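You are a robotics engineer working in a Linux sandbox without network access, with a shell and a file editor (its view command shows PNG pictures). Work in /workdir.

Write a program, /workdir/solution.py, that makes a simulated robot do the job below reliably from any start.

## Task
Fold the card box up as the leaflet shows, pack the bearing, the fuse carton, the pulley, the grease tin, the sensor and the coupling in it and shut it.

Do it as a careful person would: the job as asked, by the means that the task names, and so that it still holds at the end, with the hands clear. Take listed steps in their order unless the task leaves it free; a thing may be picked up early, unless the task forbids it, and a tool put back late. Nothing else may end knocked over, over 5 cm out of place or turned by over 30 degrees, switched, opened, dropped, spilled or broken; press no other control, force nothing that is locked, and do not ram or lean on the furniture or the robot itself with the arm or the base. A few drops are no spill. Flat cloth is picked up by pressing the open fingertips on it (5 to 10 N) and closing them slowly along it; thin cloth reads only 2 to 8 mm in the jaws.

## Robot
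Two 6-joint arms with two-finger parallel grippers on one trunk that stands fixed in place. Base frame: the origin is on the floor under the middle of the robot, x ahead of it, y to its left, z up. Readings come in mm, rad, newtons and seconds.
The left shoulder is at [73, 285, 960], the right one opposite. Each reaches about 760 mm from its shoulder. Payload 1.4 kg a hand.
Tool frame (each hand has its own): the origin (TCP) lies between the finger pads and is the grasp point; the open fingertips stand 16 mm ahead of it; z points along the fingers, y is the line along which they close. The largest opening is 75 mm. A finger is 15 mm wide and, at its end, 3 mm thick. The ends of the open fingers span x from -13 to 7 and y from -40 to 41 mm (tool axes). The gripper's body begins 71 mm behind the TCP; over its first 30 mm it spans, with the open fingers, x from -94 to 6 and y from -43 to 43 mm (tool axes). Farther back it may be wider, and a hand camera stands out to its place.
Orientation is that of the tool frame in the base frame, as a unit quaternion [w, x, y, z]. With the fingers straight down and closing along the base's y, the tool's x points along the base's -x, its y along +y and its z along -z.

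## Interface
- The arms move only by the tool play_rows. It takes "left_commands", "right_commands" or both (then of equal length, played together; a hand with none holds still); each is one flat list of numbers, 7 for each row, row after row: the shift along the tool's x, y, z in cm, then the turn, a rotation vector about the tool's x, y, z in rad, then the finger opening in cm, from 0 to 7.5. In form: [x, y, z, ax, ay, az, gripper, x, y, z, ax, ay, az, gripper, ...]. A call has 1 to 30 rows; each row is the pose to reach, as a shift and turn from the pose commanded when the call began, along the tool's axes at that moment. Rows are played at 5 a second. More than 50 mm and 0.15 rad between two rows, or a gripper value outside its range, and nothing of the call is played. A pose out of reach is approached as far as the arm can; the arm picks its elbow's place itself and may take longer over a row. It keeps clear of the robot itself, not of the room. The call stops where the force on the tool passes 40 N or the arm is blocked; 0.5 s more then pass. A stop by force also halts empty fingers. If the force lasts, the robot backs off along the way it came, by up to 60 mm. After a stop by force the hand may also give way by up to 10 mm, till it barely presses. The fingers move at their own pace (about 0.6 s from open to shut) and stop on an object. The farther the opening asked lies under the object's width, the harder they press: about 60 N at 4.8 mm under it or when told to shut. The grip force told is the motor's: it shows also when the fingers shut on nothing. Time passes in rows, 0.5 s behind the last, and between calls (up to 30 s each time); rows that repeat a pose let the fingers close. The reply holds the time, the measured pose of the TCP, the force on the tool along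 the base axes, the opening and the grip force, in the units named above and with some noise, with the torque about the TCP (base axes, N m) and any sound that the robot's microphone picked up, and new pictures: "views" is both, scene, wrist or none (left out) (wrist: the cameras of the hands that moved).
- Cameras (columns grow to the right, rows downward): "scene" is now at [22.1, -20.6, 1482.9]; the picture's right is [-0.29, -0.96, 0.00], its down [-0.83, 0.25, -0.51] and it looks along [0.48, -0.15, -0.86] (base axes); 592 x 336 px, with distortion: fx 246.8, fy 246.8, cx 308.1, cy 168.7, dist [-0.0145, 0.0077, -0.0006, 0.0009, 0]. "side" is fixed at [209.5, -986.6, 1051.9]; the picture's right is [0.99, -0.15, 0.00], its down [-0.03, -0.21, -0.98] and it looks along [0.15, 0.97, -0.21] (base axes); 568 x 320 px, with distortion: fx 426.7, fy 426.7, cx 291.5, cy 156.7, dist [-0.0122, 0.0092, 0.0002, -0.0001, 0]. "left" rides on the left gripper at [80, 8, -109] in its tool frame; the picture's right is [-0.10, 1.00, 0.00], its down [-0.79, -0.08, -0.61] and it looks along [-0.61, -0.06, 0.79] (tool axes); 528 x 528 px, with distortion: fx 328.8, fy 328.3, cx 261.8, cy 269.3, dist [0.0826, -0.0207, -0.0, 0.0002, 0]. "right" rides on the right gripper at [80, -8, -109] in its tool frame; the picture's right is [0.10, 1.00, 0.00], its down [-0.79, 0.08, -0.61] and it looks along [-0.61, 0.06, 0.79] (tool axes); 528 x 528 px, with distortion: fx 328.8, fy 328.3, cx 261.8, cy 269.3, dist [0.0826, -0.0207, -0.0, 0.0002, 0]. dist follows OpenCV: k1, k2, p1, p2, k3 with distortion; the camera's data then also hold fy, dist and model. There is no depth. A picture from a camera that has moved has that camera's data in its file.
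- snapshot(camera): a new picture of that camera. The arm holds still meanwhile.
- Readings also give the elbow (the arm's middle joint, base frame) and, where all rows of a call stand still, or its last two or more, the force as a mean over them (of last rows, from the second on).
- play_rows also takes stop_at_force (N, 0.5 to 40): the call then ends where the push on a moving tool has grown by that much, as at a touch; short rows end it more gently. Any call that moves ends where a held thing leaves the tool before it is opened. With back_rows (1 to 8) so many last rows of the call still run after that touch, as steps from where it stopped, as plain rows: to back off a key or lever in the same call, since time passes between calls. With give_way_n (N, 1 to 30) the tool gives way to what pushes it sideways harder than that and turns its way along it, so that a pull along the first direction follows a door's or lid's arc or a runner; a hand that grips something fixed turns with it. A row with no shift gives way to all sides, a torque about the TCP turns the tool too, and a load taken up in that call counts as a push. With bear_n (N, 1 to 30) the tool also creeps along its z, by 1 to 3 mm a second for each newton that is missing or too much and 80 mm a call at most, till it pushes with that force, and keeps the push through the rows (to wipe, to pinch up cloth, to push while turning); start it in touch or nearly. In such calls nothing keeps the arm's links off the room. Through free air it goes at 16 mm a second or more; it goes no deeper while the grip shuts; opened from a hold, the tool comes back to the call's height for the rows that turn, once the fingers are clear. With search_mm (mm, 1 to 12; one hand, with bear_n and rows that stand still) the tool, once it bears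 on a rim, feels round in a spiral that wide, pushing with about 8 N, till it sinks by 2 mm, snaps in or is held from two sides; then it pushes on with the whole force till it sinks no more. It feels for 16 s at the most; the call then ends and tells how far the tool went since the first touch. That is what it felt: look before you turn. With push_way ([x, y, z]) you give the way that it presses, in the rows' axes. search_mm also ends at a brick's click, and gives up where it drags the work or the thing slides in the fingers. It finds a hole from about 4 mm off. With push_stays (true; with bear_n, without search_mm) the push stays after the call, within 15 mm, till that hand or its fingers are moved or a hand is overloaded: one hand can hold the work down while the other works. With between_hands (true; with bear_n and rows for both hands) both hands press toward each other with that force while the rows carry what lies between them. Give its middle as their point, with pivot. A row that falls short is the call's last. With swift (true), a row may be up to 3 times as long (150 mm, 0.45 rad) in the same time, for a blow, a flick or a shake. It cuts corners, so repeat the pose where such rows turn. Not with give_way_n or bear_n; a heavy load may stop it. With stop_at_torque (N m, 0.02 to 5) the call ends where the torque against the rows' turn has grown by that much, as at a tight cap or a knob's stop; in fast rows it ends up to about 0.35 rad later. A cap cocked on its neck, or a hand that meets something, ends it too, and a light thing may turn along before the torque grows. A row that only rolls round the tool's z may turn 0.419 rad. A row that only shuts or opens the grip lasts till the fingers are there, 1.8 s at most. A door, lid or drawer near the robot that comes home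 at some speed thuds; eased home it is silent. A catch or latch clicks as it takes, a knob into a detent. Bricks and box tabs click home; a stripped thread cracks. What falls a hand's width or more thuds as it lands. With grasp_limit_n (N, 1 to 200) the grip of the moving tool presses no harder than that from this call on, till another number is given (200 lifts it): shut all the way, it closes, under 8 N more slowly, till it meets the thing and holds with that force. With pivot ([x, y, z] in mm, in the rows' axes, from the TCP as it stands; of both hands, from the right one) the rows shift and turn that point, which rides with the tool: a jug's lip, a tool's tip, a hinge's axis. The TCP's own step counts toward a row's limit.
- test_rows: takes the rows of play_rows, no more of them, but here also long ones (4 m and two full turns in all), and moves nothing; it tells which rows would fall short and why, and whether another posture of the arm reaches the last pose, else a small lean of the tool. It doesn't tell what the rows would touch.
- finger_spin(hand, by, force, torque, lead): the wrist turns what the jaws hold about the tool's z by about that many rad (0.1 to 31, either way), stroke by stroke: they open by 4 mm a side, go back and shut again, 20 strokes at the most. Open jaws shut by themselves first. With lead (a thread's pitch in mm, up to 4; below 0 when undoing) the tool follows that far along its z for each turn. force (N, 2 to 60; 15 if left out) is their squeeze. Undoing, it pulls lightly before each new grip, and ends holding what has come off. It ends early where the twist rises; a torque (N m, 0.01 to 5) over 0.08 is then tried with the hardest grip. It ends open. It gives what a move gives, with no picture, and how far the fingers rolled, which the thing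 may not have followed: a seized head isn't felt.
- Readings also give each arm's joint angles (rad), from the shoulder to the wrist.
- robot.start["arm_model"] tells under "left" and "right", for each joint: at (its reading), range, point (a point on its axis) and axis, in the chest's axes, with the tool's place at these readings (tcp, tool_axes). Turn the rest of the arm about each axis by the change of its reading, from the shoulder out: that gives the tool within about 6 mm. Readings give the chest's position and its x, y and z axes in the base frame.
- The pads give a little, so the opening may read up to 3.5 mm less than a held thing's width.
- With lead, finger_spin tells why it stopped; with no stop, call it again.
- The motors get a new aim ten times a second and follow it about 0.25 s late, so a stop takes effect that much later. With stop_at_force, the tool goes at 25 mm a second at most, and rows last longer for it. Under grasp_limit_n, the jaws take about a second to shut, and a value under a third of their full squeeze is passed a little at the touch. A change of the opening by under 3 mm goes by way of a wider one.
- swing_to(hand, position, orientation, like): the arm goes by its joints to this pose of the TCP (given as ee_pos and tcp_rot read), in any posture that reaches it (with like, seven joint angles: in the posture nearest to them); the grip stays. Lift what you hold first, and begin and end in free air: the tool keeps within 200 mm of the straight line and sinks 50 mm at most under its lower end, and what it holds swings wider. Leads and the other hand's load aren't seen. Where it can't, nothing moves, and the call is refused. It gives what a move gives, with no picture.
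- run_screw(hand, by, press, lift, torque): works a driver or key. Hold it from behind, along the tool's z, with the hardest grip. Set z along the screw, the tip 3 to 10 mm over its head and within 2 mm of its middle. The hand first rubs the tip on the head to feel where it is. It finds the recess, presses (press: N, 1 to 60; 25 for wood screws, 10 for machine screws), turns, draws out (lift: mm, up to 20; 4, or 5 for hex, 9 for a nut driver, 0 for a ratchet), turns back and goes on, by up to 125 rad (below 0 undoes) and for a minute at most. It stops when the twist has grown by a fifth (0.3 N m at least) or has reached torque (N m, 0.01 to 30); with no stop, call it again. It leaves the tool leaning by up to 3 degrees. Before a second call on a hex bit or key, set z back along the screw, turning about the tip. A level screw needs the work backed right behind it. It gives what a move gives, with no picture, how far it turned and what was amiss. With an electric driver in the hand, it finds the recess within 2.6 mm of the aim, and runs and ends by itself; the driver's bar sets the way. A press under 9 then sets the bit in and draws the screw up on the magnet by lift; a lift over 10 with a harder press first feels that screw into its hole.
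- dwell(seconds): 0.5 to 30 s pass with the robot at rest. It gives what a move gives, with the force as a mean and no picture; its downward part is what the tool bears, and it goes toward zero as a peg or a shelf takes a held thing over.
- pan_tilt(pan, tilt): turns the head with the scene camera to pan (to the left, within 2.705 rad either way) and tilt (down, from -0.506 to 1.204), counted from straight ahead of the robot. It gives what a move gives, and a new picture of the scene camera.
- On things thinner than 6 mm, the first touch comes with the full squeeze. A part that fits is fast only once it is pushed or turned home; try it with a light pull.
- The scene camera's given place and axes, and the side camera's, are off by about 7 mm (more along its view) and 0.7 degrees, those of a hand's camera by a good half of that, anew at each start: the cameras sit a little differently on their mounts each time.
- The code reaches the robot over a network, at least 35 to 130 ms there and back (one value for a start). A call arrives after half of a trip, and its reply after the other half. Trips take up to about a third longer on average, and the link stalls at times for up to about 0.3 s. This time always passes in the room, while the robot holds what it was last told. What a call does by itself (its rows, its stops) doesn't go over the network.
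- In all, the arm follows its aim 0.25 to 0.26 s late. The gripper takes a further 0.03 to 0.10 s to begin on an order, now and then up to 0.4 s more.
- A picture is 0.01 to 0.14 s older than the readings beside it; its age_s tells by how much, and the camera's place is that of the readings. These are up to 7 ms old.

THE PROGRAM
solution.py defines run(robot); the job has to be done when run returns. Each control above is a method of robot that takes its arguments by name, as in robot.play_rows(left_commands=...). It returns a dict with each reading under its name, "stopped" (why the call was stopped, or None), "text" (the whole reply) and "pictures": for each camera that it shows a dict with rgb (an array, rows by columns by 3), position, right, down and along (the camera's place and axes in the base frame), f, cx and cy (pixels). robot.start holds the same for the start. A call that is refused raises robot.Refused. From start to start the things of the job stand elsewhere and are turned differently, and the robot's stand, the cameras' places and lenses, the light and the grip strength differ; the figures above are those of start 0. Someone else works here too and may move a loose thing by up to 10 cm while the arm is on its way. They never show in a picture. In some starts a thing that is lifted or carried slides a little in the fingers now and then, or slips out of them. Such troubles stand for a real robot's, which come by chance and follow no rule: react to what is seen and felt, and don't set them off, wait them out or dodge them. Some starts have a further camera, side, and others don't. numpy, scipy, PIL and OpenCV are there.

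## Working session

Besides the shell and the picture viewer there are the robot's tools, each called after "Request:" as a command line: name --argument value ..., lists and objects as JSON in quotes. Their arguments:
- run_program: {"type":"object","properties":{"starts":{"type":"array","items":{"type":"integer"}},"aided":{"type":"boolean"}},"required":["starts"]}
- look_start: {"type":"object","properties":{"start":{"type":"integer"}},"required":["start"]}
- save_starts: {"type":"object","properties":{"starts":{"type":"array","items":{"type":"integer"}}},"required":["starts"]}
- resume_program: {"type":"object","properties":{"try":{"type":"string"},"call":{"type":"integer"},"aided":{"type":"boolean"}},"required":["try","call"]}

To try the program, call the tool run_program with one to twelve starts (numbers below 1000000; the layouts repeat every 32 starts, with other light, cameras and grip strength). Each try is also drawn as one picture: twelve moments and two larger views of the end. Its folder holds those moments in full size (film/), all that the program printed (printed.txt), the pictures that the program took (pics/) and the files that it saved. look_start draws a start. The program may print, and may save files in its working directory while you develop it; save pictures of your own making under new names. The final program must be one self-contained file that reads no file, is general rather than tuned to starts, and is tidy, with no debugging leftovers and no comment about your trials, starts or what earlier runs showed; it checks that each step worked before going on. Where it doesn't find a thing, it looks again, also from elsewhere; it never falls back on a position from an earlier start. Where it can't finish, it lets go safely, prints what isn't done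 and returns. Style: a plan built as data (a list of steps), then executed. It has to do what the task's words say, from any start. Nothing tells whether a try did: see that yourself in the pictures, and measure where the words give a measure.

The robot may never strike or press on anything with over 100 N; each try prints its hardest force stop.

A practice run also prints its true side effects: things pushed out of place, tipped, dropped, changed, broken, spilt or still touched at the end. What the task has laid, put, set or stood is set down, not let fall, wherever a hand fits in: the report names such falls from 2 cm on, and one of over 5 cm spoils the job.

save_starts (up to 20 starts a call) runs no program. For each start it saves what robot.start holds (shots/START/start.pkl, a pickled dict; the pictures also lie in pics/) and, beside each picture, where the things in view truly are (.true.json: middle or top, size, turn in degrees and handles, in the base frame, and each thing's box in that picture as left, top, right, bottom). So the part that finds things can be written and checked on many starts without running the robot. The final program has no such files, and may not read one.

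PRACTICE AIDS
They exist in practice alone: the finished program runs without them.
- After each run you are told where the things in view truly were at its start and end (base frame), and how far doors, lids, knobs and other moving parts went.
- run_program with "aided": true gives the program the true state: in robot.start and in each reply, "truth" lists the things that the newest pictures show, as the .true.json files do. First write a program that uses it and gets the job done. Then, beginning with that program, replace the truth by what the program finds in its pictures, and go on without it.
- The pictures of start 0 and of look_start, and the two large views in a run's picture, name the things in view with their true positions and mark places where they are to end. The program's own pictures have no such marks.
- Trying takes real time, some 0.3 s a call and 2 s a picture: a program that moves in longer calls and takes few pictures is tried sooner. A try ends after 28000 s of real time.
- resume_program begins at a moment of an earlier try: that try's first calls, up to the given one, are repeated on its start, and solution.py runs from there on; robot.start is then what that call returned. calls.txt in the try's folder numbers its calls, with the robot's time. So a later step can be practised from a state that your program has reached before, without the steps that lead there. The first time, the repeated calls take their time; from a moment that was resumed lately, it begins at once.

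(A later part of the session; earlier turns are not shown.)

```bash
cd /workdir; sed -n 135,400p src/d_see.py; sed -n 60,170p src/a_math.py
```

```text
    def pixels(self, points):
        """Where points given in the camera's axes show."""
        x, y = np.moveaxis(points[..., :2] / np.maximum(points[..., 2:], 1e-3), -1, 0)
        r2 = np.minimum(x * x + y * y, 3.0)
        k1, k2, p1, p2, k3 = self.dist
        d = 1 + r2 * (k1 + r2 * (k2 + r2 * k3))
        return vec(x * d + 2 * p1 * x * y + p2 * (r2 + 2 * x * x), y * d + p1 * (r2 + 2 * y * y) + 2 * p2 * x * y) * np.diag(self.K)[:2] + self.K[:2, 2]

    def rays(self, uv):
        xy = cv2.undistortPoints(np.array(uv, float).reshape(1, -1, 2), self.K, self.dist).reshape(-1, 2)
        return np.c_[xy, np.ones(len(xy))]

    def profile(self, uv, normal, step, half, on_card, shifts):
        """How much each edge, shifted along its normal, looks like an edge of card; and whether it is in view there."""
        def band(*offsets):
            lines = [uv[:, None] + normal[:, None] * col(shifts + col(offset)) + k * step[:, None] for offset in offsets for k in (-1, 0, 1)]
            return np.mean([sample(self.layers, line) for line in lines], 0)

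        def differ(a, b):
            return np.hypot(a[..., 0] - b[..., 0], a[..., 1] - b[..., 1]) / (a[..., 0] + b[..., 0] + .1)

        inner, middle, outer = band(-half - 2), band(-.6 * half, .6 * half), band(half + 2)
        shown = np.minimum(inner[..., 3], outer[..., 3]) > .9
        likely = np.maximum(inner[..., 2], middle[..., 2]) * np.where(on_card[:, None], outer[..., 2], 1.1 - outer[..., 2])
        return np.sqrt(differ(inner, middle) * differ(outer, middle)) * likely * shown, shown


def sample(image, uv):
    """The image's values at a table of pixels; 0 outside it."""
    return cv2.remap(image, np.float32(np.clip(uv, -9, 9999)), None, cv2.INTER_LINEAR)


def evidence(response):
    """Edge responses brought to between 0 and 1."""
    return response ** 2 / (response ** 2 + .045 ** 2)


class World:
    def __init__(self, kin):
        self.kin, self.random, self.locked = kin, np.random.default_rng(0), []
        self.x = np.r_[ARM_MEAN * 2, np.zeros(29)]
        self.P = np.diag(np.square(ARM_SPREAD * 2 + [7.] * 3 + [.012] * 3 + [20, 20, .1] + [1e-3] * 20))

    def box(self, x=None):
        a, b, yaw = (self.x if x is None else x)[PLACE]
        return about(EZ, yaw), vec(a, b, TABLE)

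    def angles(self, x=None):
        return dict(zip(FOLDS, np.degrees((self.x if x is None else x)[ANGLE])))

    @property
    def pose(self):
        """The box's place and turn (degrees)."""
        return vec(*self.x[PLACE][:2], np.degrees(wrap(self.x[PLACE][2])))

    @pose.setter
    def pose(self, pose):
        self.x[PLACE] = *pose[:2], np.radians(pose[2])

    def assume(self, **angles):
        for fold, angle in angles.items():
            self.x[ANGLE][FOLDS.index(fold)] = np.radians(angle)

    def forget(self, part, spread):
        self.P[part, :] = self.P[:, part] = 0
        self.P[part, part] = np.diag(np.square(spread))

    def doubt(self, shift, spread, **spreads):
        """Allow for the box having moved by so many mm, and its folds by so many degrees."""
        self.forget(PLACE, [shift, shift, shift / 170])
        self.forget(ANGLE, np.radians([.02 if fold in self.locked else spreads.get(fold, spread) for fold in FOLDS]))

    def spread(self, fold):
        return np.degrees(np.sqrt(np.diag(self.P)[ANGLE][FOLDS.index(fold)]))

    def stand(self, hand, x=None):
        """The shift and turn from an arm as it is read to the arm as it stands."""
        stand, foot = (self.x if x is None else x)[STAND[hand]], self.kin[hand].foot
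        R = turn(vec(*stand[3:], 0))
        return foot + stand[:3] - R @ foot, R

    def bias(self, hand, q, x=None):
        """True joint angles less the ones read."""
        return (self.x if x is None else x)[OFFSET[hand]] - SAG * self.kin[hand].levers(q, HAND_MASS)[..., 2]

    def tool(self, hand, q, slack, x=None):
        (t, Q), (p, R) = self.stand(hand, x), self.kin[hand].forward(q + self.bias(hand, q, x) - PLAY * slack)
        return p @ Q.T + t, Q @ R

    def camera(self, pic, x=None):
        x = self.x if x is None else x
        mount, shake = x[MOUNT[pic.camera]], x[SHAKE]
        R, t = pic.R @ turn(mount[3:]), pic.t + pic.R @ mount[:3]
        if pic.camera in HANDS:
            (p0, R0), (p1, R1) = self.kin[pic.camera].forward(pic.joints), self.tool(pic.camera, pic.joints, pic.slack, x)
            R, t = R1 @ R0.T @ R, p1 + R1 @ R0.T @ (t - p0)
        return turn(shake[3:]) @ R, t + shake[:3]

    def view(self, pic, x=None):
        """The camera's axes and place in the box frame."""
        (Rc, tc), (Rb, tb) = self.camera(pic, x), self.box(x)
        return Rb.T @ Rc, (tc - tb) @ Rb

    def twists(self, pic, x):
        """How the camera shifts and turns in the box frame with each part of the state."""
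        R, t = self.view(pic, x)
        out = np.zeros((6, len(x)))
        for part in (PLACE, SHAKE, *(parts[pic.camera] for parts in (MOUNT, OFFSET, STAND) if pic.camera in parts)):
            for i in np.arange(len(x))[part][np.diag(self.P)[part] > 1e-11]:
                R2, t2 = self.view(pic, x + 1e-5 * (np.arange(len(x)) == i))
                out[:, i] = np.r_[t2 - t, (R2 @ R.T)[[2, 0, 1], [1, 2, 0]]] / 1e-5
        return out

    @staticmethod
    def measure(pic, R, eye, edges, shifts):
        """The edges that lie in the picture, the pixels they shift by for each mm, and their profiles."""
        uv = pic.pixels((edges.p - eye) @ R)
        inside = ((uv > 0) & (uv < pic.card.shape[::-1])).all(1) & ((edges.p - eye) @ R[:, 2] > 30)
        edges, uv = Edges(*(part[inside] for part in edges)), uv[inside]
        if not len(uv):
            return edges, np.zeros((0, 3)), np.zeros((0, len(shifts))), np.zeros((0, len(shifts)), bool)
        slopes = np.stack([pic.pixels((edges.p + .1 * axis - eye) @ R) - uv for axis in np.eye(3)], -1) * 10
        step = apply(slopes, edges.along)
        normal = unit(step[:, ::-1] * [1, -1])
        normal *= col(np.sign(dot(normal, apply(slopes, edges.across))))
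        gain = apply(inv(slopes), normal)
        return edges, gain, *pic.profile(uv, normal, 2.3 * step, edges.half * dot(gain, edges.across), edges.on_card, shifts)

    def solve(self, x, J, misses, sigma):
        """The state that best explains some measurements and what was known before, and its covariance."""
        known, d = np.linalg.inv(self.P), np.zeros(len(x))
        for soft in (6, 3, 2, 1.3, 1.3, 1.3):
            weight = 1 / sigma ** 2 / (1 + ((misses - J @ d) / sigma / soft) ** 2)
            H = known + J.T @ (J * col(weight))
            d = np.linalg.solve(H, J.T @ (weight * misses) + known @ (self.x - x))
        return x + d, np.linalg.inv(H)

    def consensus(self, J, root, scores, shifts):
        """The shifts of all edges, drawn together from the state's doubt, that the picture bears out best."""
        modes, sizes, _ = np.linalg.svd(J @ root, full_matrices=False)
        modes = (modes * sizes)[:, :max(1, (sizes > .7 * np.sqrt(len(J))).sum())]
        mean, spread, rows = np.zeros(modes.shape[1]), np.eye(modes.shape[1]), np.arange(len(J))
        for _ in range(9):
            blur = np.clip(.25 * np.linalg.norm(modes @ spread) / np.sqrt(len(J)), .7, 5) / (shifts[1] - shifts[0])
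            table = gaussian_filter1d(maximum_filter1d(scores, 1 + 2 * int(blur), 1), blur, 1)
            draws = mean + self.random.normal(size=(500, len(mean))) @ spread.T
            at = np.clip(np.rint((draws @ modes.T - shifts[0]) / (shifts[1] - shifts[0])).astype(int), 0, len(shifts) - 1)
            best = draws[np.argsort(1.2 * dot(draws, draws) - table[rows, at].sum(1))[:25]]
            mean, spread = best[:8].mean(0), np.linalg.cholesky(.8 * np.cov(best.T).reshape(len(mean), -1) + .2 * spread @ spread.T)
        return modes @ mean

    def fit(self, pic):
        """Fit the state to the edges in a picture. Tells how many of them it showed, and what share was found."""
        self.x[SHAKE] = 0
        self.forget(SHAKE, [.6] * 3 + [.0025] * 3 if pic.camera in HANDS else [1.5] * 3 + [3e-4] * 3)
        x, P, root = self.x.copy(), self.P, np.linalg.cholesky(self.P)
        for share in (1, .25, 0, 0):
            (R, eye), angles = self.view(pic, x), self.angles(x)
            edges, gain, *_ = self.measure(pic, R, eye, contours(eye, angles), np.zeros(1))
            if len(gain) < 12:
                return 0, 0.
            J = -np.c_[gain, np.cross(edges.p - eye, gain)] @ self.twists(pic, x)
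            J[:, ANGLE] = fold_slopes(edges, gain, angles)
            reach = np.clip(3 * share * np.percentile(np.linalg.norm(J @ root, axis=1), 80), 0, 90)
            shifts = np.linspace(-1, 1, 2 * int(min(2 * reach + 7, 70)) + 1) * (reach + 3.5)
            *_, response, shown = self.measure(pic, R, eye, edges, shifts)
            guess = self.consensus(J, share * root, np.where(shown, evidence(response), .3), shifts) if reach > 2 else np.zeros(len(J))
            near = response * (abs(shifts - col(guess)) < 3 + reach / 15)
            peak, rows = np.clip(near.argmax(1), 1, len(shifts) - 2), np.arange(len(J))
            before, top, after = (response[rows, peak + k] for k in (-1, 0, 1))
            found = (top > .03) & (top >= np.maximum(before, after)) & (np.minimum(before, after) > 0)
            misses = shifts[peak] + (shifts[1] - shifts[0]) * (before - after) / (2 * (before + after) - 4 * top - 1e-9)
            sigma = (.6 + .7 * np.linalg.norm(gain, axis=1) + reach / 20) * np.where(edges.on_card, 1.4, 1)
            x, P = self.solve(x, J[found], misses[found], sigma[found])
        self.x, self.P = x, (P + P.T) / 2
        clear = shown[:, len(shifts) // 2] & ~edges.on_card
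        return clear.sum(), (clear & found & (abs(misses) < 1.3 * sigma)).sum() / max(clear.sum(), 1)

    def support(self, pictures, angles, panels):
        """How far some pictures bear out the edges of some panels: for each edge point its panel, weight and evidence."""
        rows = []
        for pic in pictures:
            R, eye = self.view(pic)
            edges, gain, response, shown = self.measure(pic, R, eye, contours(eye, angles, panels), vec(-1, 0, 1) * (1.8 if pic.camera in HANDS else .5))
            rows.append([edges.panel, shown[:, 1] * np.clip(2 * np.linalg.norm(gain, axis=1), 0, 1), evidence(response.max(1))])
        return np.hstack(rows)

    def misfits(self, pictures):
        """The folds whose panels should show in the pictures, but do not."""
        panel, weight, found = self.support(pictures, self.angles(), NAMES)
        return [fold for i, fold in enumerate(FOLDS, 1) if fold not in self.locked and ((found - .45) * weight)[panel == i].sum() < -1.5]

    def scan(self, pictures, fold):
        """Look for a fold's angle all over its range."""
        angles, scores = self.angles(), []
        choices = np.arange(-30 if fold[:3] in ('ear', 'win', 'tuc') else 0, 125, 2.5)
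        for angle in choices:
            _, weight, found = self.support(pictures, {**angles, fold: angle}, carried_by(fold))
            scores.append((found - .45) @ weight)
        scores = gaussian_filter1d(np.array(scores), .7) - np.abs(choices - angles[fold]) / 15
        self.assume(**{fold: choices[scores.argmax()]})

    def outline(self, pic, angles):
        """The area of card that a picture shows inside the box's silhouette, less the area of anything else there."""
        (R, eye), mask = self.view(pic), np.zeros(pic.card.shape, np.uint8)
        for points in panel_corners(angles):
            cv2.fillPoly(mask, [np.int32(16 * np.clip(np.nan_to_num(pic.pixels((points - eye) @ R)), -9999, 9999))], 1, shift=4)
        return ((2 * pic.card - 1) * (1 - pic.hidden) * mask).sum() * dot(eye, eye) / pic.K[0, 0] ** 2

    def match_lid(self, pictures):
        """Set the back wall and the lid by the box's silhouette, where that speaks clearly against the angles assumed."""
        angles = self.angles()
        others = [dict(back=back, lid=lid) for back in range(20, 91, 10) for lid in range(0, back + 1, 10)]
        score = lambda other: sum(self.outline(pic, {**angles, **other}) for pic in pictures) / (1.1 if other else 1)
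        self.assume(**max([{}, *others], key=score))

    def ground(self, pic, xs, ys, height):
        """The pixels at which a level grid of points shows."""
        R, t = self.camera(pic)
        return pic.pixels((vec(xs[:, None], ys, TABLE + height) - t) @ R)

    def locate(self, pic, yaws):
        """Find the box anywhere on the table by its silhouette. Tells how much of it matches."""
        xs, ys, eye = np.arange(-150, 1050, 5.), np.arange(-650, 950, 5.), self.camera(pic)[1] - TABLE * EZ
        seen = sample(np.float32((2 * pic.card - 1) * (1 - pic.hidden)), self.ground(pic, xs, ys, 0))
        corners, middle, best = panel_corners(self.angles()), vec(*self.pose[:2], 0), (-np.inf,)
        for yaw in yaws:
            shape = np.zeros((160, 160), np.uint8)
            for points in corners:
                rays = points @ rz(yaw).T + middle - eye
                cv2.fillPoly(shape, [np.int32(((eye - middle - rays * eye[2] / rays[:, 2:])[:, 1::-1] / 5 + 80) * 16)], 1, shift=4)
            _, score, _, at = cv2.minMaxLoc(cv2.matchTemplate(seen, 2 * np.float32(shape) - cv2.dilate(shape, np.ones((9, 9))), cv2.TM_CCORR))
            best = max(best, (score, xs[at[1] + 80], ys[at[0] + 80], yaw))
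        self.pose = best[1:]
        return best[0]

    def fit_fingers(self, pictures):
        """Fit a hand camera's mount to where the open fingertips show in some of its pictures."""
        pic, (p, R) = pictures[0], self.kin[pictures[0].camera].forward(pictures[0].joints)
        brightest = np.max([picture.rgb.max(2) for picture in pictures], 0)

        def expected(x):
            mount = x[MOUNT[pic.camera]]
            return pic.pixels((FINGER_CORNERS @ R.T + p - pic.t - pic.R @ mount[:3]) @ pic.R @ turn(mount[3:])).ravel()

        found = []
        for u, v in np.rint(expected(self.x)).astype(int).reshape(2, 2):
            patch = brightest[v - 45:v + 70, u - 60:u + 60]
            labels = cv2.connectedComponents(np.uint8(patch < (np.percentile(patch[-10:], 15) + np.median(patch[:30])) / 2))[1]
            rows, columns = np.nonzero(labels == np.bincount(labels[-1], labels[-1] > 0).argmax())
            found += [u - 60 + columns[rows <= rows.min() + 2].mean(), v - 45 + rows.min() - .5]
        x = self.x
        for _ in range(2):
            J = np.transpose([(expected(x + 1e-5 * axis) - expected(x)) / 1e-5 for axis in np.eye(len(x))])
            x, P = self.solve(x, J, found - expected(x), np.full(4, 1.2))
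        self.x, self.P = x, (P + P.T) / 2
        return np.abs(found - expected(x)).max()
def rotvec(R):
    return Rotation.from_matrix(R).as_rotvec()


def about(axis, angle):
    """Rotation matrices about one axis (rad)."""
    x, y, z = axis
    K, a = np.array([[0, -z, y], [z, 0, -x], [-y, x, 0]]), col(col(angle))
    return np.eye(3) + np.sin(a) * K + (1 - np.cos(a)) * (K @ K)


def rx(deg):
    return about(EX, np.radians(deg))


def ry(deg):
    return about(EY, np.radians(deg))


def rz(deg):
    return about(EZ, np.radians(deg))


def sin(deg):
    return np.sin(np.radians(deg))


def cos(deg):
    return np.cos(np.radians(deg))


def wrap(a):
    return (a + np.pi) % (2 * np.pi) - np.pi


def grid(*choices):
    """Every combination of the choices, as one flat array for each."""
    return [a.ravel() for a in np.meshgrid(*[np.array(c, float) for c in choices], indexing='ij')]


def aim(z, x):
    """Tool axes with the fingers along z and the camera side toward x."""
    z, x = np.broadcast_arrays(unit(z), x)
    x = unit(x - z * col(dot(x, z)))
    return np.stack([x, np.cross(z, x), z], -1)


class Kinematics:
    """Closed-form kinematics of one arm, with the link lengths taken from its arm model."""
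    JOINTS = [0, 1, 3, 4, 5, 6]

    def __init__(self, start, hand):
        model = start['arm_model'][hand]
        self.side = 1.0 if hand == 'left' else -1.0
        self.limits = np.array(model['range'], float)[self.JOINTS]
        points = np.array(model['point'], float)[self.JOINTS] + start['chest position']
        axes = np.array(model['axis'], float)[self.JOINTS]
        tcp = np.array(model['tcp'], float) + start['chest position']
        R1, R2, R3, R4, _, R = self._frames(np.array(model['at'], float)[self.JOINTS])
        wrist = points[4] + axes[4] * dot(points[5] - points[4], axes[4])
        self.foot = vec(points[0, 0], points[0, 1], points[1, 2])
        self.links = [Q.T @ d * vec(1, 0, 1) for Q, d in (
            (R1, points[1] - self.foot), (R2, points[2] - points[1]), (R3, points[3] - points[2]),
            (R4, wrist - points[3]), (R, tcp - wrist))]

    def _frames(self, q):
        q1, q2, q3, q4, q5, q6 = np.moveaxis(q, -1, 0)
        R1 = about(EZ, -self.side * q1)
        R2, R3, R4 = R1 @ about(EY, [q2, q2 + q3 - np.pi / 2, q2 + q3 + q4 - np.pi])
        R5 = R4 @ about(EX, self.side * (q5 - np.pi / 2))
        return R1, R2, R3, R4, R5, R5 @ about(EZ, self.side * q6) @ DOWN

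    def chain(self, q):
        """TCP, tool axes, and a point and the direction of each joint axis."""
        R1, R2, R3, R4, R5, R = self._frames(q)
        steps = [Q @ link for Q, link in zip((R1, R2, R3, R4, R), self.links)]
        shoulder, elbow, knuckle, wrist, tcp = self.foot + np.cumsum(steps, 0)
        points = [self.foot + 0 * tcp, shoulder, elbow, knuckle, wrist, wrist]
        axes = [-self.side * R1[..., 2], R1[..., 1], R1[..., 1], R1[..., 1], self.side * R4[..., 0], self.side * R5[..., 2]]
        return tcp, R, np.stack(points, -2), np.stack(axes, -2)

    def forward(self, q):
        return self.chain(q)[:2]

    def levers(self, q, point=TIP):
        """How a point of the tool moves with each joint (one row for each)."""
        tcp, R, points, axes = self.chain(q)
        return np.cross(axes, (tcp + R @ point)[..., None, :] - points)

    def margin(self, q):
        return np.minimum(q - self.limits[:, 0], self.limits[:, 1] - q).min(-1)

    def inverse(self, p, R):
        """Joint angles for a TCP pose, and how far inside their ranges they are (below 0: out of reach)."""
        offset, upper, fore, neck, tool = self.links
        x, y, z = np.moveaxis(p - R @ tool - self.foot, -1, 0)
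        heading = np.arctan2(y, x)
        M = about(EZ, -heading) @ R @ DOWN
        pitch = np.arctan2(M[..., 0, 2], M[..., 2, 2])
        lean = -np.arcsin(np.clip(M[..., 1, 2], -1, 1))
        roll = np.arctan2(M[..., 1, 0], M[..., 1, 1])
        d = vec(np.hypot(x, y), 0, z) - offset - about(EY, pitch) @ neck
        a, b, c = np.linalg.norm(upper), np.linalg.norm(fore), np.linalg.norm(d, axis=-1)
        spare = (a + b - c - 4) / 100
        c = np.clip(c, abs(a - b) + 1, a + b - 1e-3)
        slope = lambda v: np.arctan2(v[..., 0], v[..., 2])
        q2 = slope(d) - np.arccos((a * a + c * c - b * b) / (2 * a * c)) - slope(upper)
        q3 = wrap(slope(unit(d) * col(c) - about(EY, q2) @ upper) - slope(fore) - q2) + np.pi / 2
        q = vec(-self.side * heading, q2, q3, wrap(pitch + np.pi - q2 - q3), self.side * lean + np.pi / 2, self.side * roll)
        return q, np.minimum(spare, self.margin(q))
```

```bash
cd /workdir; cat /tmp/d16.txt | tail -20; wc -l src/*.py; grep -n "spread" src/*.py; grep -n "def scan" -A25 src/*.py
```

```text
   169 src/a_math.py
   109 src/b_box.py
    62 src/c_shape.py
   392 src/d_see.py
   135 src/e_things.py
   104 src/f_move.py
   257 src/g_cell.py
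   279 src/h_look.py
   773 src/i_fold.py
   232 src/j_pack.py
   106 src/k_plan.py
  2618 total
src/d_see.py:199:    def forget(self, part, spread):
src/d_see.py:201:        self.P[part, part] = np.diag(np.square(spread))
src/d_see.py:203:    def doubt(self, shift, spread, **spreads):
src/d_see.py:206:        self.forget(ANGLE, np.radians([.02 if fold in self.locked else spreads.get(fold, spread) for fold in FOLDS]))
src/d_see.py:208:    def spread(self, fold):
src/d_see.py:277:        mean, spread, rows = np.zeros(modes.shape[1]), np.eye(modes.shape[1]), np.arange(len(J))
src/d_see.py:279:            blur = np.clip(.25 * np.linalg.norm(modes @ spread) / np.sqrt(len(J)), .7, 5) / (shifts[1] - shifts[0])
src/d_see.py:281:            draws = mean + self.random.normal(size=(500, len(mean))) @ spread.T
src/d_see.py:284:            mean, spread = best[:8].mean(0), np.linalg.cholesky(.8 * np.cov(best.T).reshape(len(mean), -1) + .2 * spread @ spread.T)
src/g_cell.py:173:        for spread in (.12, .25, .4, .4):
src/g_cell.py:192:            stops = np.vstack([stops[:15], np.clip(near + self.world.random.normal(size=near.shape) * spread / SWEEP, low, high)])
src/h_look.py:239:        doubt = lambda shift, spread=2.5: world.doubt(shift, spread, **dict.fromkeys(folds, 7))
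src/d_see.py:328:    def scan(self, pictures, fold):
src/d_see.py-329-        """Look for a fold's angle all over its range."""
src/d_see.py-330-        angles, scores = self.angles(), []
src/d_see.py-331-        choices = np.arange(-30 if fold[:3] in ('ear', 'win', 'tuc') else 0, 125, 2.5)
src/d_see.py-332-        for angle in choices:
src/d_see.py-333-            _, weight, found = self.support(pictures, {**angles, fold: angle}, carried_by(fold))
src/d_see.py-334-            scores.append((found - .45) @ weight)
src/d_see.py-335-        scores = gaussian_filter1d(np.array(scores), .7) - np.abs(choices - angles[fold]) / 15
src/d_see.py-336-        self.assume(**{fold: choices[scores.argmax()]})
src/d_see.py-337-
src/d_see.py-338-    def outline(self, pic, angles):
src/d_see.py-339-        """The area of card that a picture shows inside the box's silhouette, less the area of anything else there."""
src/d_see.py-340-        (R, eye), mask = self.view(pic), np.zeros(pic.card.shape, np.uint8)
src/d_see.py-341-        for points in panel_corners(angles):
src/d_see.py-342-            cv2.fillPoly(mask, [np.int32(16 * np.clip(np.nan_to_num(pic.pixels((points - eye) @ R)), -9999, 9999))], 1, shift=4)
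src/d_see.py-343-        return ((2 * pic.card - 1) * (1 - pic.hidden) * mask).sum() * dot(eye, eye) / pic.K[0, 0] ** 2
src/d_see.py-344-
src/d_see.py-345-    def match_lid(self, pictures):
src/d_see.py-346-        """Set the back wall and the lid by the box's silhouette, where that speaks clearly against the angles assumed."""
src/d_see.py-347-        angles = self.angles()
src/d_see.py-348-        others = [dict(back=back, lid=lid) for back in range(20, 91, 10) for lid in range(0, back + 1, 10)]
src/d_see.py-349-        score = lambda other: sum(self.outline(pic, {**angles, **other}) for pic in pictures) / (1.1 if other else 1)
src/d_see.py-350-        self.assume(**max([{}, *others], key=score))
src/d_see.py-351-
src/d_see.py-352-    def ground(self, pic, xs, ys, height):
src/d_see.py-353-        """The pixels at which a level grid of points shows."""
```

```bash
cd /workdir; cat src/a_math.py | head -40; grep -n "def free_edges" -B6 -A30 src/d_see.py; grep -n "def fit_fingers" -A50 src/*.py | tail -30; grep -n "class Crease" -A25 src/*.py
```

```text
import re
from collections import Counter, namedtuple
from contextlib import suppress
from functools import partial
from itertools import dropwhile, product

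import numpy as np
import cv2
from scipy.ndimage import gaussian_filter1d, maximum_filter1d
from scipy.sparse import coo_matrix
from scipy.sparse.csgraph import dijkstra
from scipy.spatial.distance import cdist
from scipy.spatial.transform import Rotation

HANDS = ('left', 'right')
OTHER = {'left': 'right', 'right': 'left'}
EX, EY, EZ = np.eye(3)
TIP = np.array([1.0, 0.0, 16.0])    # middle of the shut fingertips, tool frame (mm)
DOWN = np.diag([-1.0, 1.0, -1.0])   # fingers down, camera toward the robot


class Trouble(Exception):
    """A step did not work."""


class NoWay(Trouble):
    """A motion was not begun, as no way was found for it."""


def vec(*v):
    """A vector, or an array of vectors where the parts are arrays."""
    return np.stack(np.broadcast_arrays(*v), -1).astype(float)


def col(a):
    return np.asarray(a, float)[..., None]


def unit(v):
    return v / np.linalg.norm(v, axis=-1, keepdims=True)
47-    return np.vstack([np.c_[normals, dot(normals, corners)], [0, 0, -1, 0], *[[0, 0, 1, CARD]] * (8 - len(outline))])
48-
49-
50-EDGE_PANEL, EDGE_CREASE, EDGE_POINT, EDGE_ALONG = _edge_points()
51-
52-
53:def free_edges(angles):
54-    """Points along the cut edges of the card."""
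55-    R, t = panel_arrays(angles)
56-    return (apply(R[EDGE_PANEL], EDGE_POINT) + t[EDGE_PANEL])[~EDGE_CREASE]
57-FACES = np.array([_faces(outline) for *_, outline in PANELS.values()])
58-MOVED_BY = np.array([[name in carried_by(fold) for fold in FOLDS] for name in NAMES])
59-PARENTS = [NAMES.index(PANELS[fold][0]) for fold in FOLDS]
60-HINGE_POINT, HINGE_AXIS = np.array([[(*PANELS[fold][1], CARD / 2), PANELS[fold][2]] for fold in FOLDS]).swapaxes(0, 1)
61-Edges = namedtuple('Edges', 'panel p along across half on_card')
62-
63-
64-def panel_arrays(angles):
65-    return [np.array(part) for part in zip(*panel_poses(angles).values())]
66-
67-
68-def panel_corners(angles):
69-    return [vec(*np.transpose(PANELS[name][3]), CARD / 2) @ R.T + t for name, (R, t) in panel_poses(angles).items()]
70-
71-
72-def cast(eye, points, R, t):
73-    """How far from the eye the rays toward some points meet the card (box frame); inf where they miss it."""
74-    normals = FACES[..., :3] @ inv(R)
75-    room = FACES[..., 3] + dot(normals, (t - eye)[:, None])
76-    slope = (unit(points - eye) @ normals.reshape(-1, 3).T).reshape(len(points), *room.shape) + 1e-9
77-    depth = room / slope
78-    enter, leave = np.where(slope < 0, depth, 0).max(-1), np.where(slope > 0, depth, np.inf).min(-1)
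79-    return np.where(enter < leave, enter, np.inf).min(-1)
80-
81-
82-def contours(eye, angles, panels=NAMES):
83-    """The edges of the card that show from a place (box frame): middle of each, half its width, and what lies behind it."""
src/d_see.py:372:    def fit_fingers(self, pictures):
src/d_see.py-373-        """Fit a hand camera's mount to where the open fingertips show in some of its pictures."""
src/d_see.py-374-        pic, (p, R) = pictures[0], self.kin[pictures[0].camera].forward(pictures[0].joints)
src/d_see.py-375-        brightest = np.max([picture.rgb.max(2) for picture in pictures], 0)
src/d_see.py-376-
src/d_see.py-377-        def expected(x):
src/d_see.py-378-            mount = x[MOUNT[pic.camera]]
src/d_see.py-379-            return pic.pixels((FINGER_CORNERS @ R.T + p - pic.t - pic.R @ mount[:3]) @ pic.R @ turn(mount[3:])).ravel()
src/d_see.py-380-
src/d_see.py-381-        found = []
src/d_see.py-382-        for u, v in np.rint(expected(self.x)).astype(int).reshape(2, 2):
src/d_see.py-383-            patch = brightest[v - 45:v + 70, u - 60:u + 60]
src/d_see.py-384-            labels = cv2.connectedComponents(np.uint8(patch < (np.percentile(patch[-10:], 15) + np.median(patch[:30])) / 2))[1]
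src/d_see.py-385-            rows, columns = np.nonzero(labels == np.bincount(labels[-1], labels[-1] > 0).argmax())
src/d_see.py-386-            found += [u - 60 + columns[rows <= rows.min() + 2].mean(), v - 45 + rows.min() - .5]
src/d_see.py-387-        x = self.x
src/d_see.py-388-        for _ in range(2):
src/d_see.py-389-            J = np.transpose([(expected(x + 1e-5 * axis) - expected(x)) / 1e-5 for axis in np.eye(len(x))])
src/d_see.py-390-            x, P = self.solve(x, J, found - expected(x), np.full(4, 1.2))
src/d_see.py-391-        self.x, self.P = x, (P + P.T) / 2
src/d_see.py-392-        return np.abs(found - expected(x)).max()
src/b_box.py:91:class Crease:
src/b_box.py-92-    """One crease in the box frame, as the folds before it have placed it."""
src/b_box.py-93-
src/b_box.py-94-    def __init__(self, fold, angles):
src/b_box.py-95-        parent, point, axis, outline = PANELS[fold]
src/b_box.py-96-        R, t = panel_poses(angles)[parent]
src/b_box.py-97-        self.origin, self.axis, self.up = R @ vec(*point, CARD / 2) + t, R @ axis, R[:, 2]
src/b_box.py-98-        self.out = np.cross(self.up, self.axis)
src/b_box.py-99-        self.along = R @ np.abs(axis)
src/b_box.py-100-
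src/b_box.py-101-    def way(self, angle):
src/b_box.py-102-        """The direction in which the panel stands from its crease at that angle."""
src/b_box.py-103-        return self.out * col(cos(angle)) + self.up * col(sin(angle))
src/b_box.py-104-
src/b_box.py-105-    def at(self, angle, radius, place):
src/b_box.py-106-        return self.origin + col(radius) * self.way(angle) + col(place) * self.along
src/b_box.py-107-
src/b_box.py-108-    def angle(self, p):
src/b_box.py-109-        return np.degrees(np.arctan2((p - self.origin) @ self.up, (p - self.origin) @ self.out))
```

```bash
cd /workdir; ps aux | grep -i python | head; cat dev/dry.sh; ls -la /tmp/d16.txt; grep -n "\.spread(\|fit_fingers\|\.scan(" src/*.py dev/*.py; sed -n 195,215p src/d_see.py
```

```text
agent    17687  0.0  0.0   7696  3224 ?        S    04:09   0:00 timeout 900 python3 -u /workdir/dev/fake.py 16
agent    17763  0.0  0.0   4320  2712 ?        S    04:10   0:00 grep -i python
#!/bin/bash
# dry runs of several layouts, one after the other
export OMP_NUM_THREADS=1 OPENBLAS_NUM_THREADS=1
for s in "$@"; do echo "$s: $(timeout 900 python3 -u /workdir/dev/fake.py $s 2>&1 | tail -3 | tr '\n' ' ')"; done
-rw-r--r-- 1 agent agent 0 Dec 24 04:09 /tmp/d16.txt
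src/d_see.py:372:    def fit_fingers(self, pictures):
src/h_look.py:218:            world.fit_fingers(pictures)
src/h_look.py:248:            world.scan(pictures, fold)
src/h_look.py:259:                world.scan(pictures, fold)
dev/fake.py:36:World.fit = lambda self, pic: (100, 1.); World.match_lid = World.scan = World.fit_fingers = lambda *a: None; World.misfits = lambda *a: []
dev/t1.py:7:        F = [f for f in fs if h in f]; pics = [load(f, w) for f in F[:10]]; print('tips', w.fit_fingers(pics))
dev/t2.py:10:    print(f, n, f'{s:.2f}', w.pose - tp, f'{time.time() - t:.2f}s', ' '.join(f'{k}:{A[k]:.0f}{v - A[k]:+.0f}~{w.spread(k):.0f}' for k, v in w.angles().items() if w.spread(k) < 3.5 and k in true_angles(pic.truth)))
    def assume(self, **angles):
        for fold, angle in angles.items():
            self.x[ANGLE][FOLDS.index(fold)] = np.radians(angle)

    def forget(self, part, spread):
        self.P[part, :] = self.P[:, part] = 0
        self.P[part, part] = np.diag(np.square(spread))

    def doubt(self, shift, spread, **spreads):
        """Allow for the box having moved by so many mm, and its folds by so many degrees."""
        self.forget(PLACE, [shift, shift, shift / 170])
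        self.forget(ANGLE, np.radians([.02 if fold in self.locked else spreads.get(fold, spread) for fold in FOLDS]))

    def spread(self, fold):
        return np.degrees(np.sqrt(np.diag(self.P)[ANGLE][FOLDS.index(fold)]))

    def stand(self, hand, x=None):
        """The shift and turn from an arm as it is read to the arm as it stands."""
        stand, foot = (self.x if x is None else x)[STAND[hand]], self.kin[hand].foot
        R = turn(vec(*stand[3:], 0))
        return foot + stand[:3] - R @ foot, R
```

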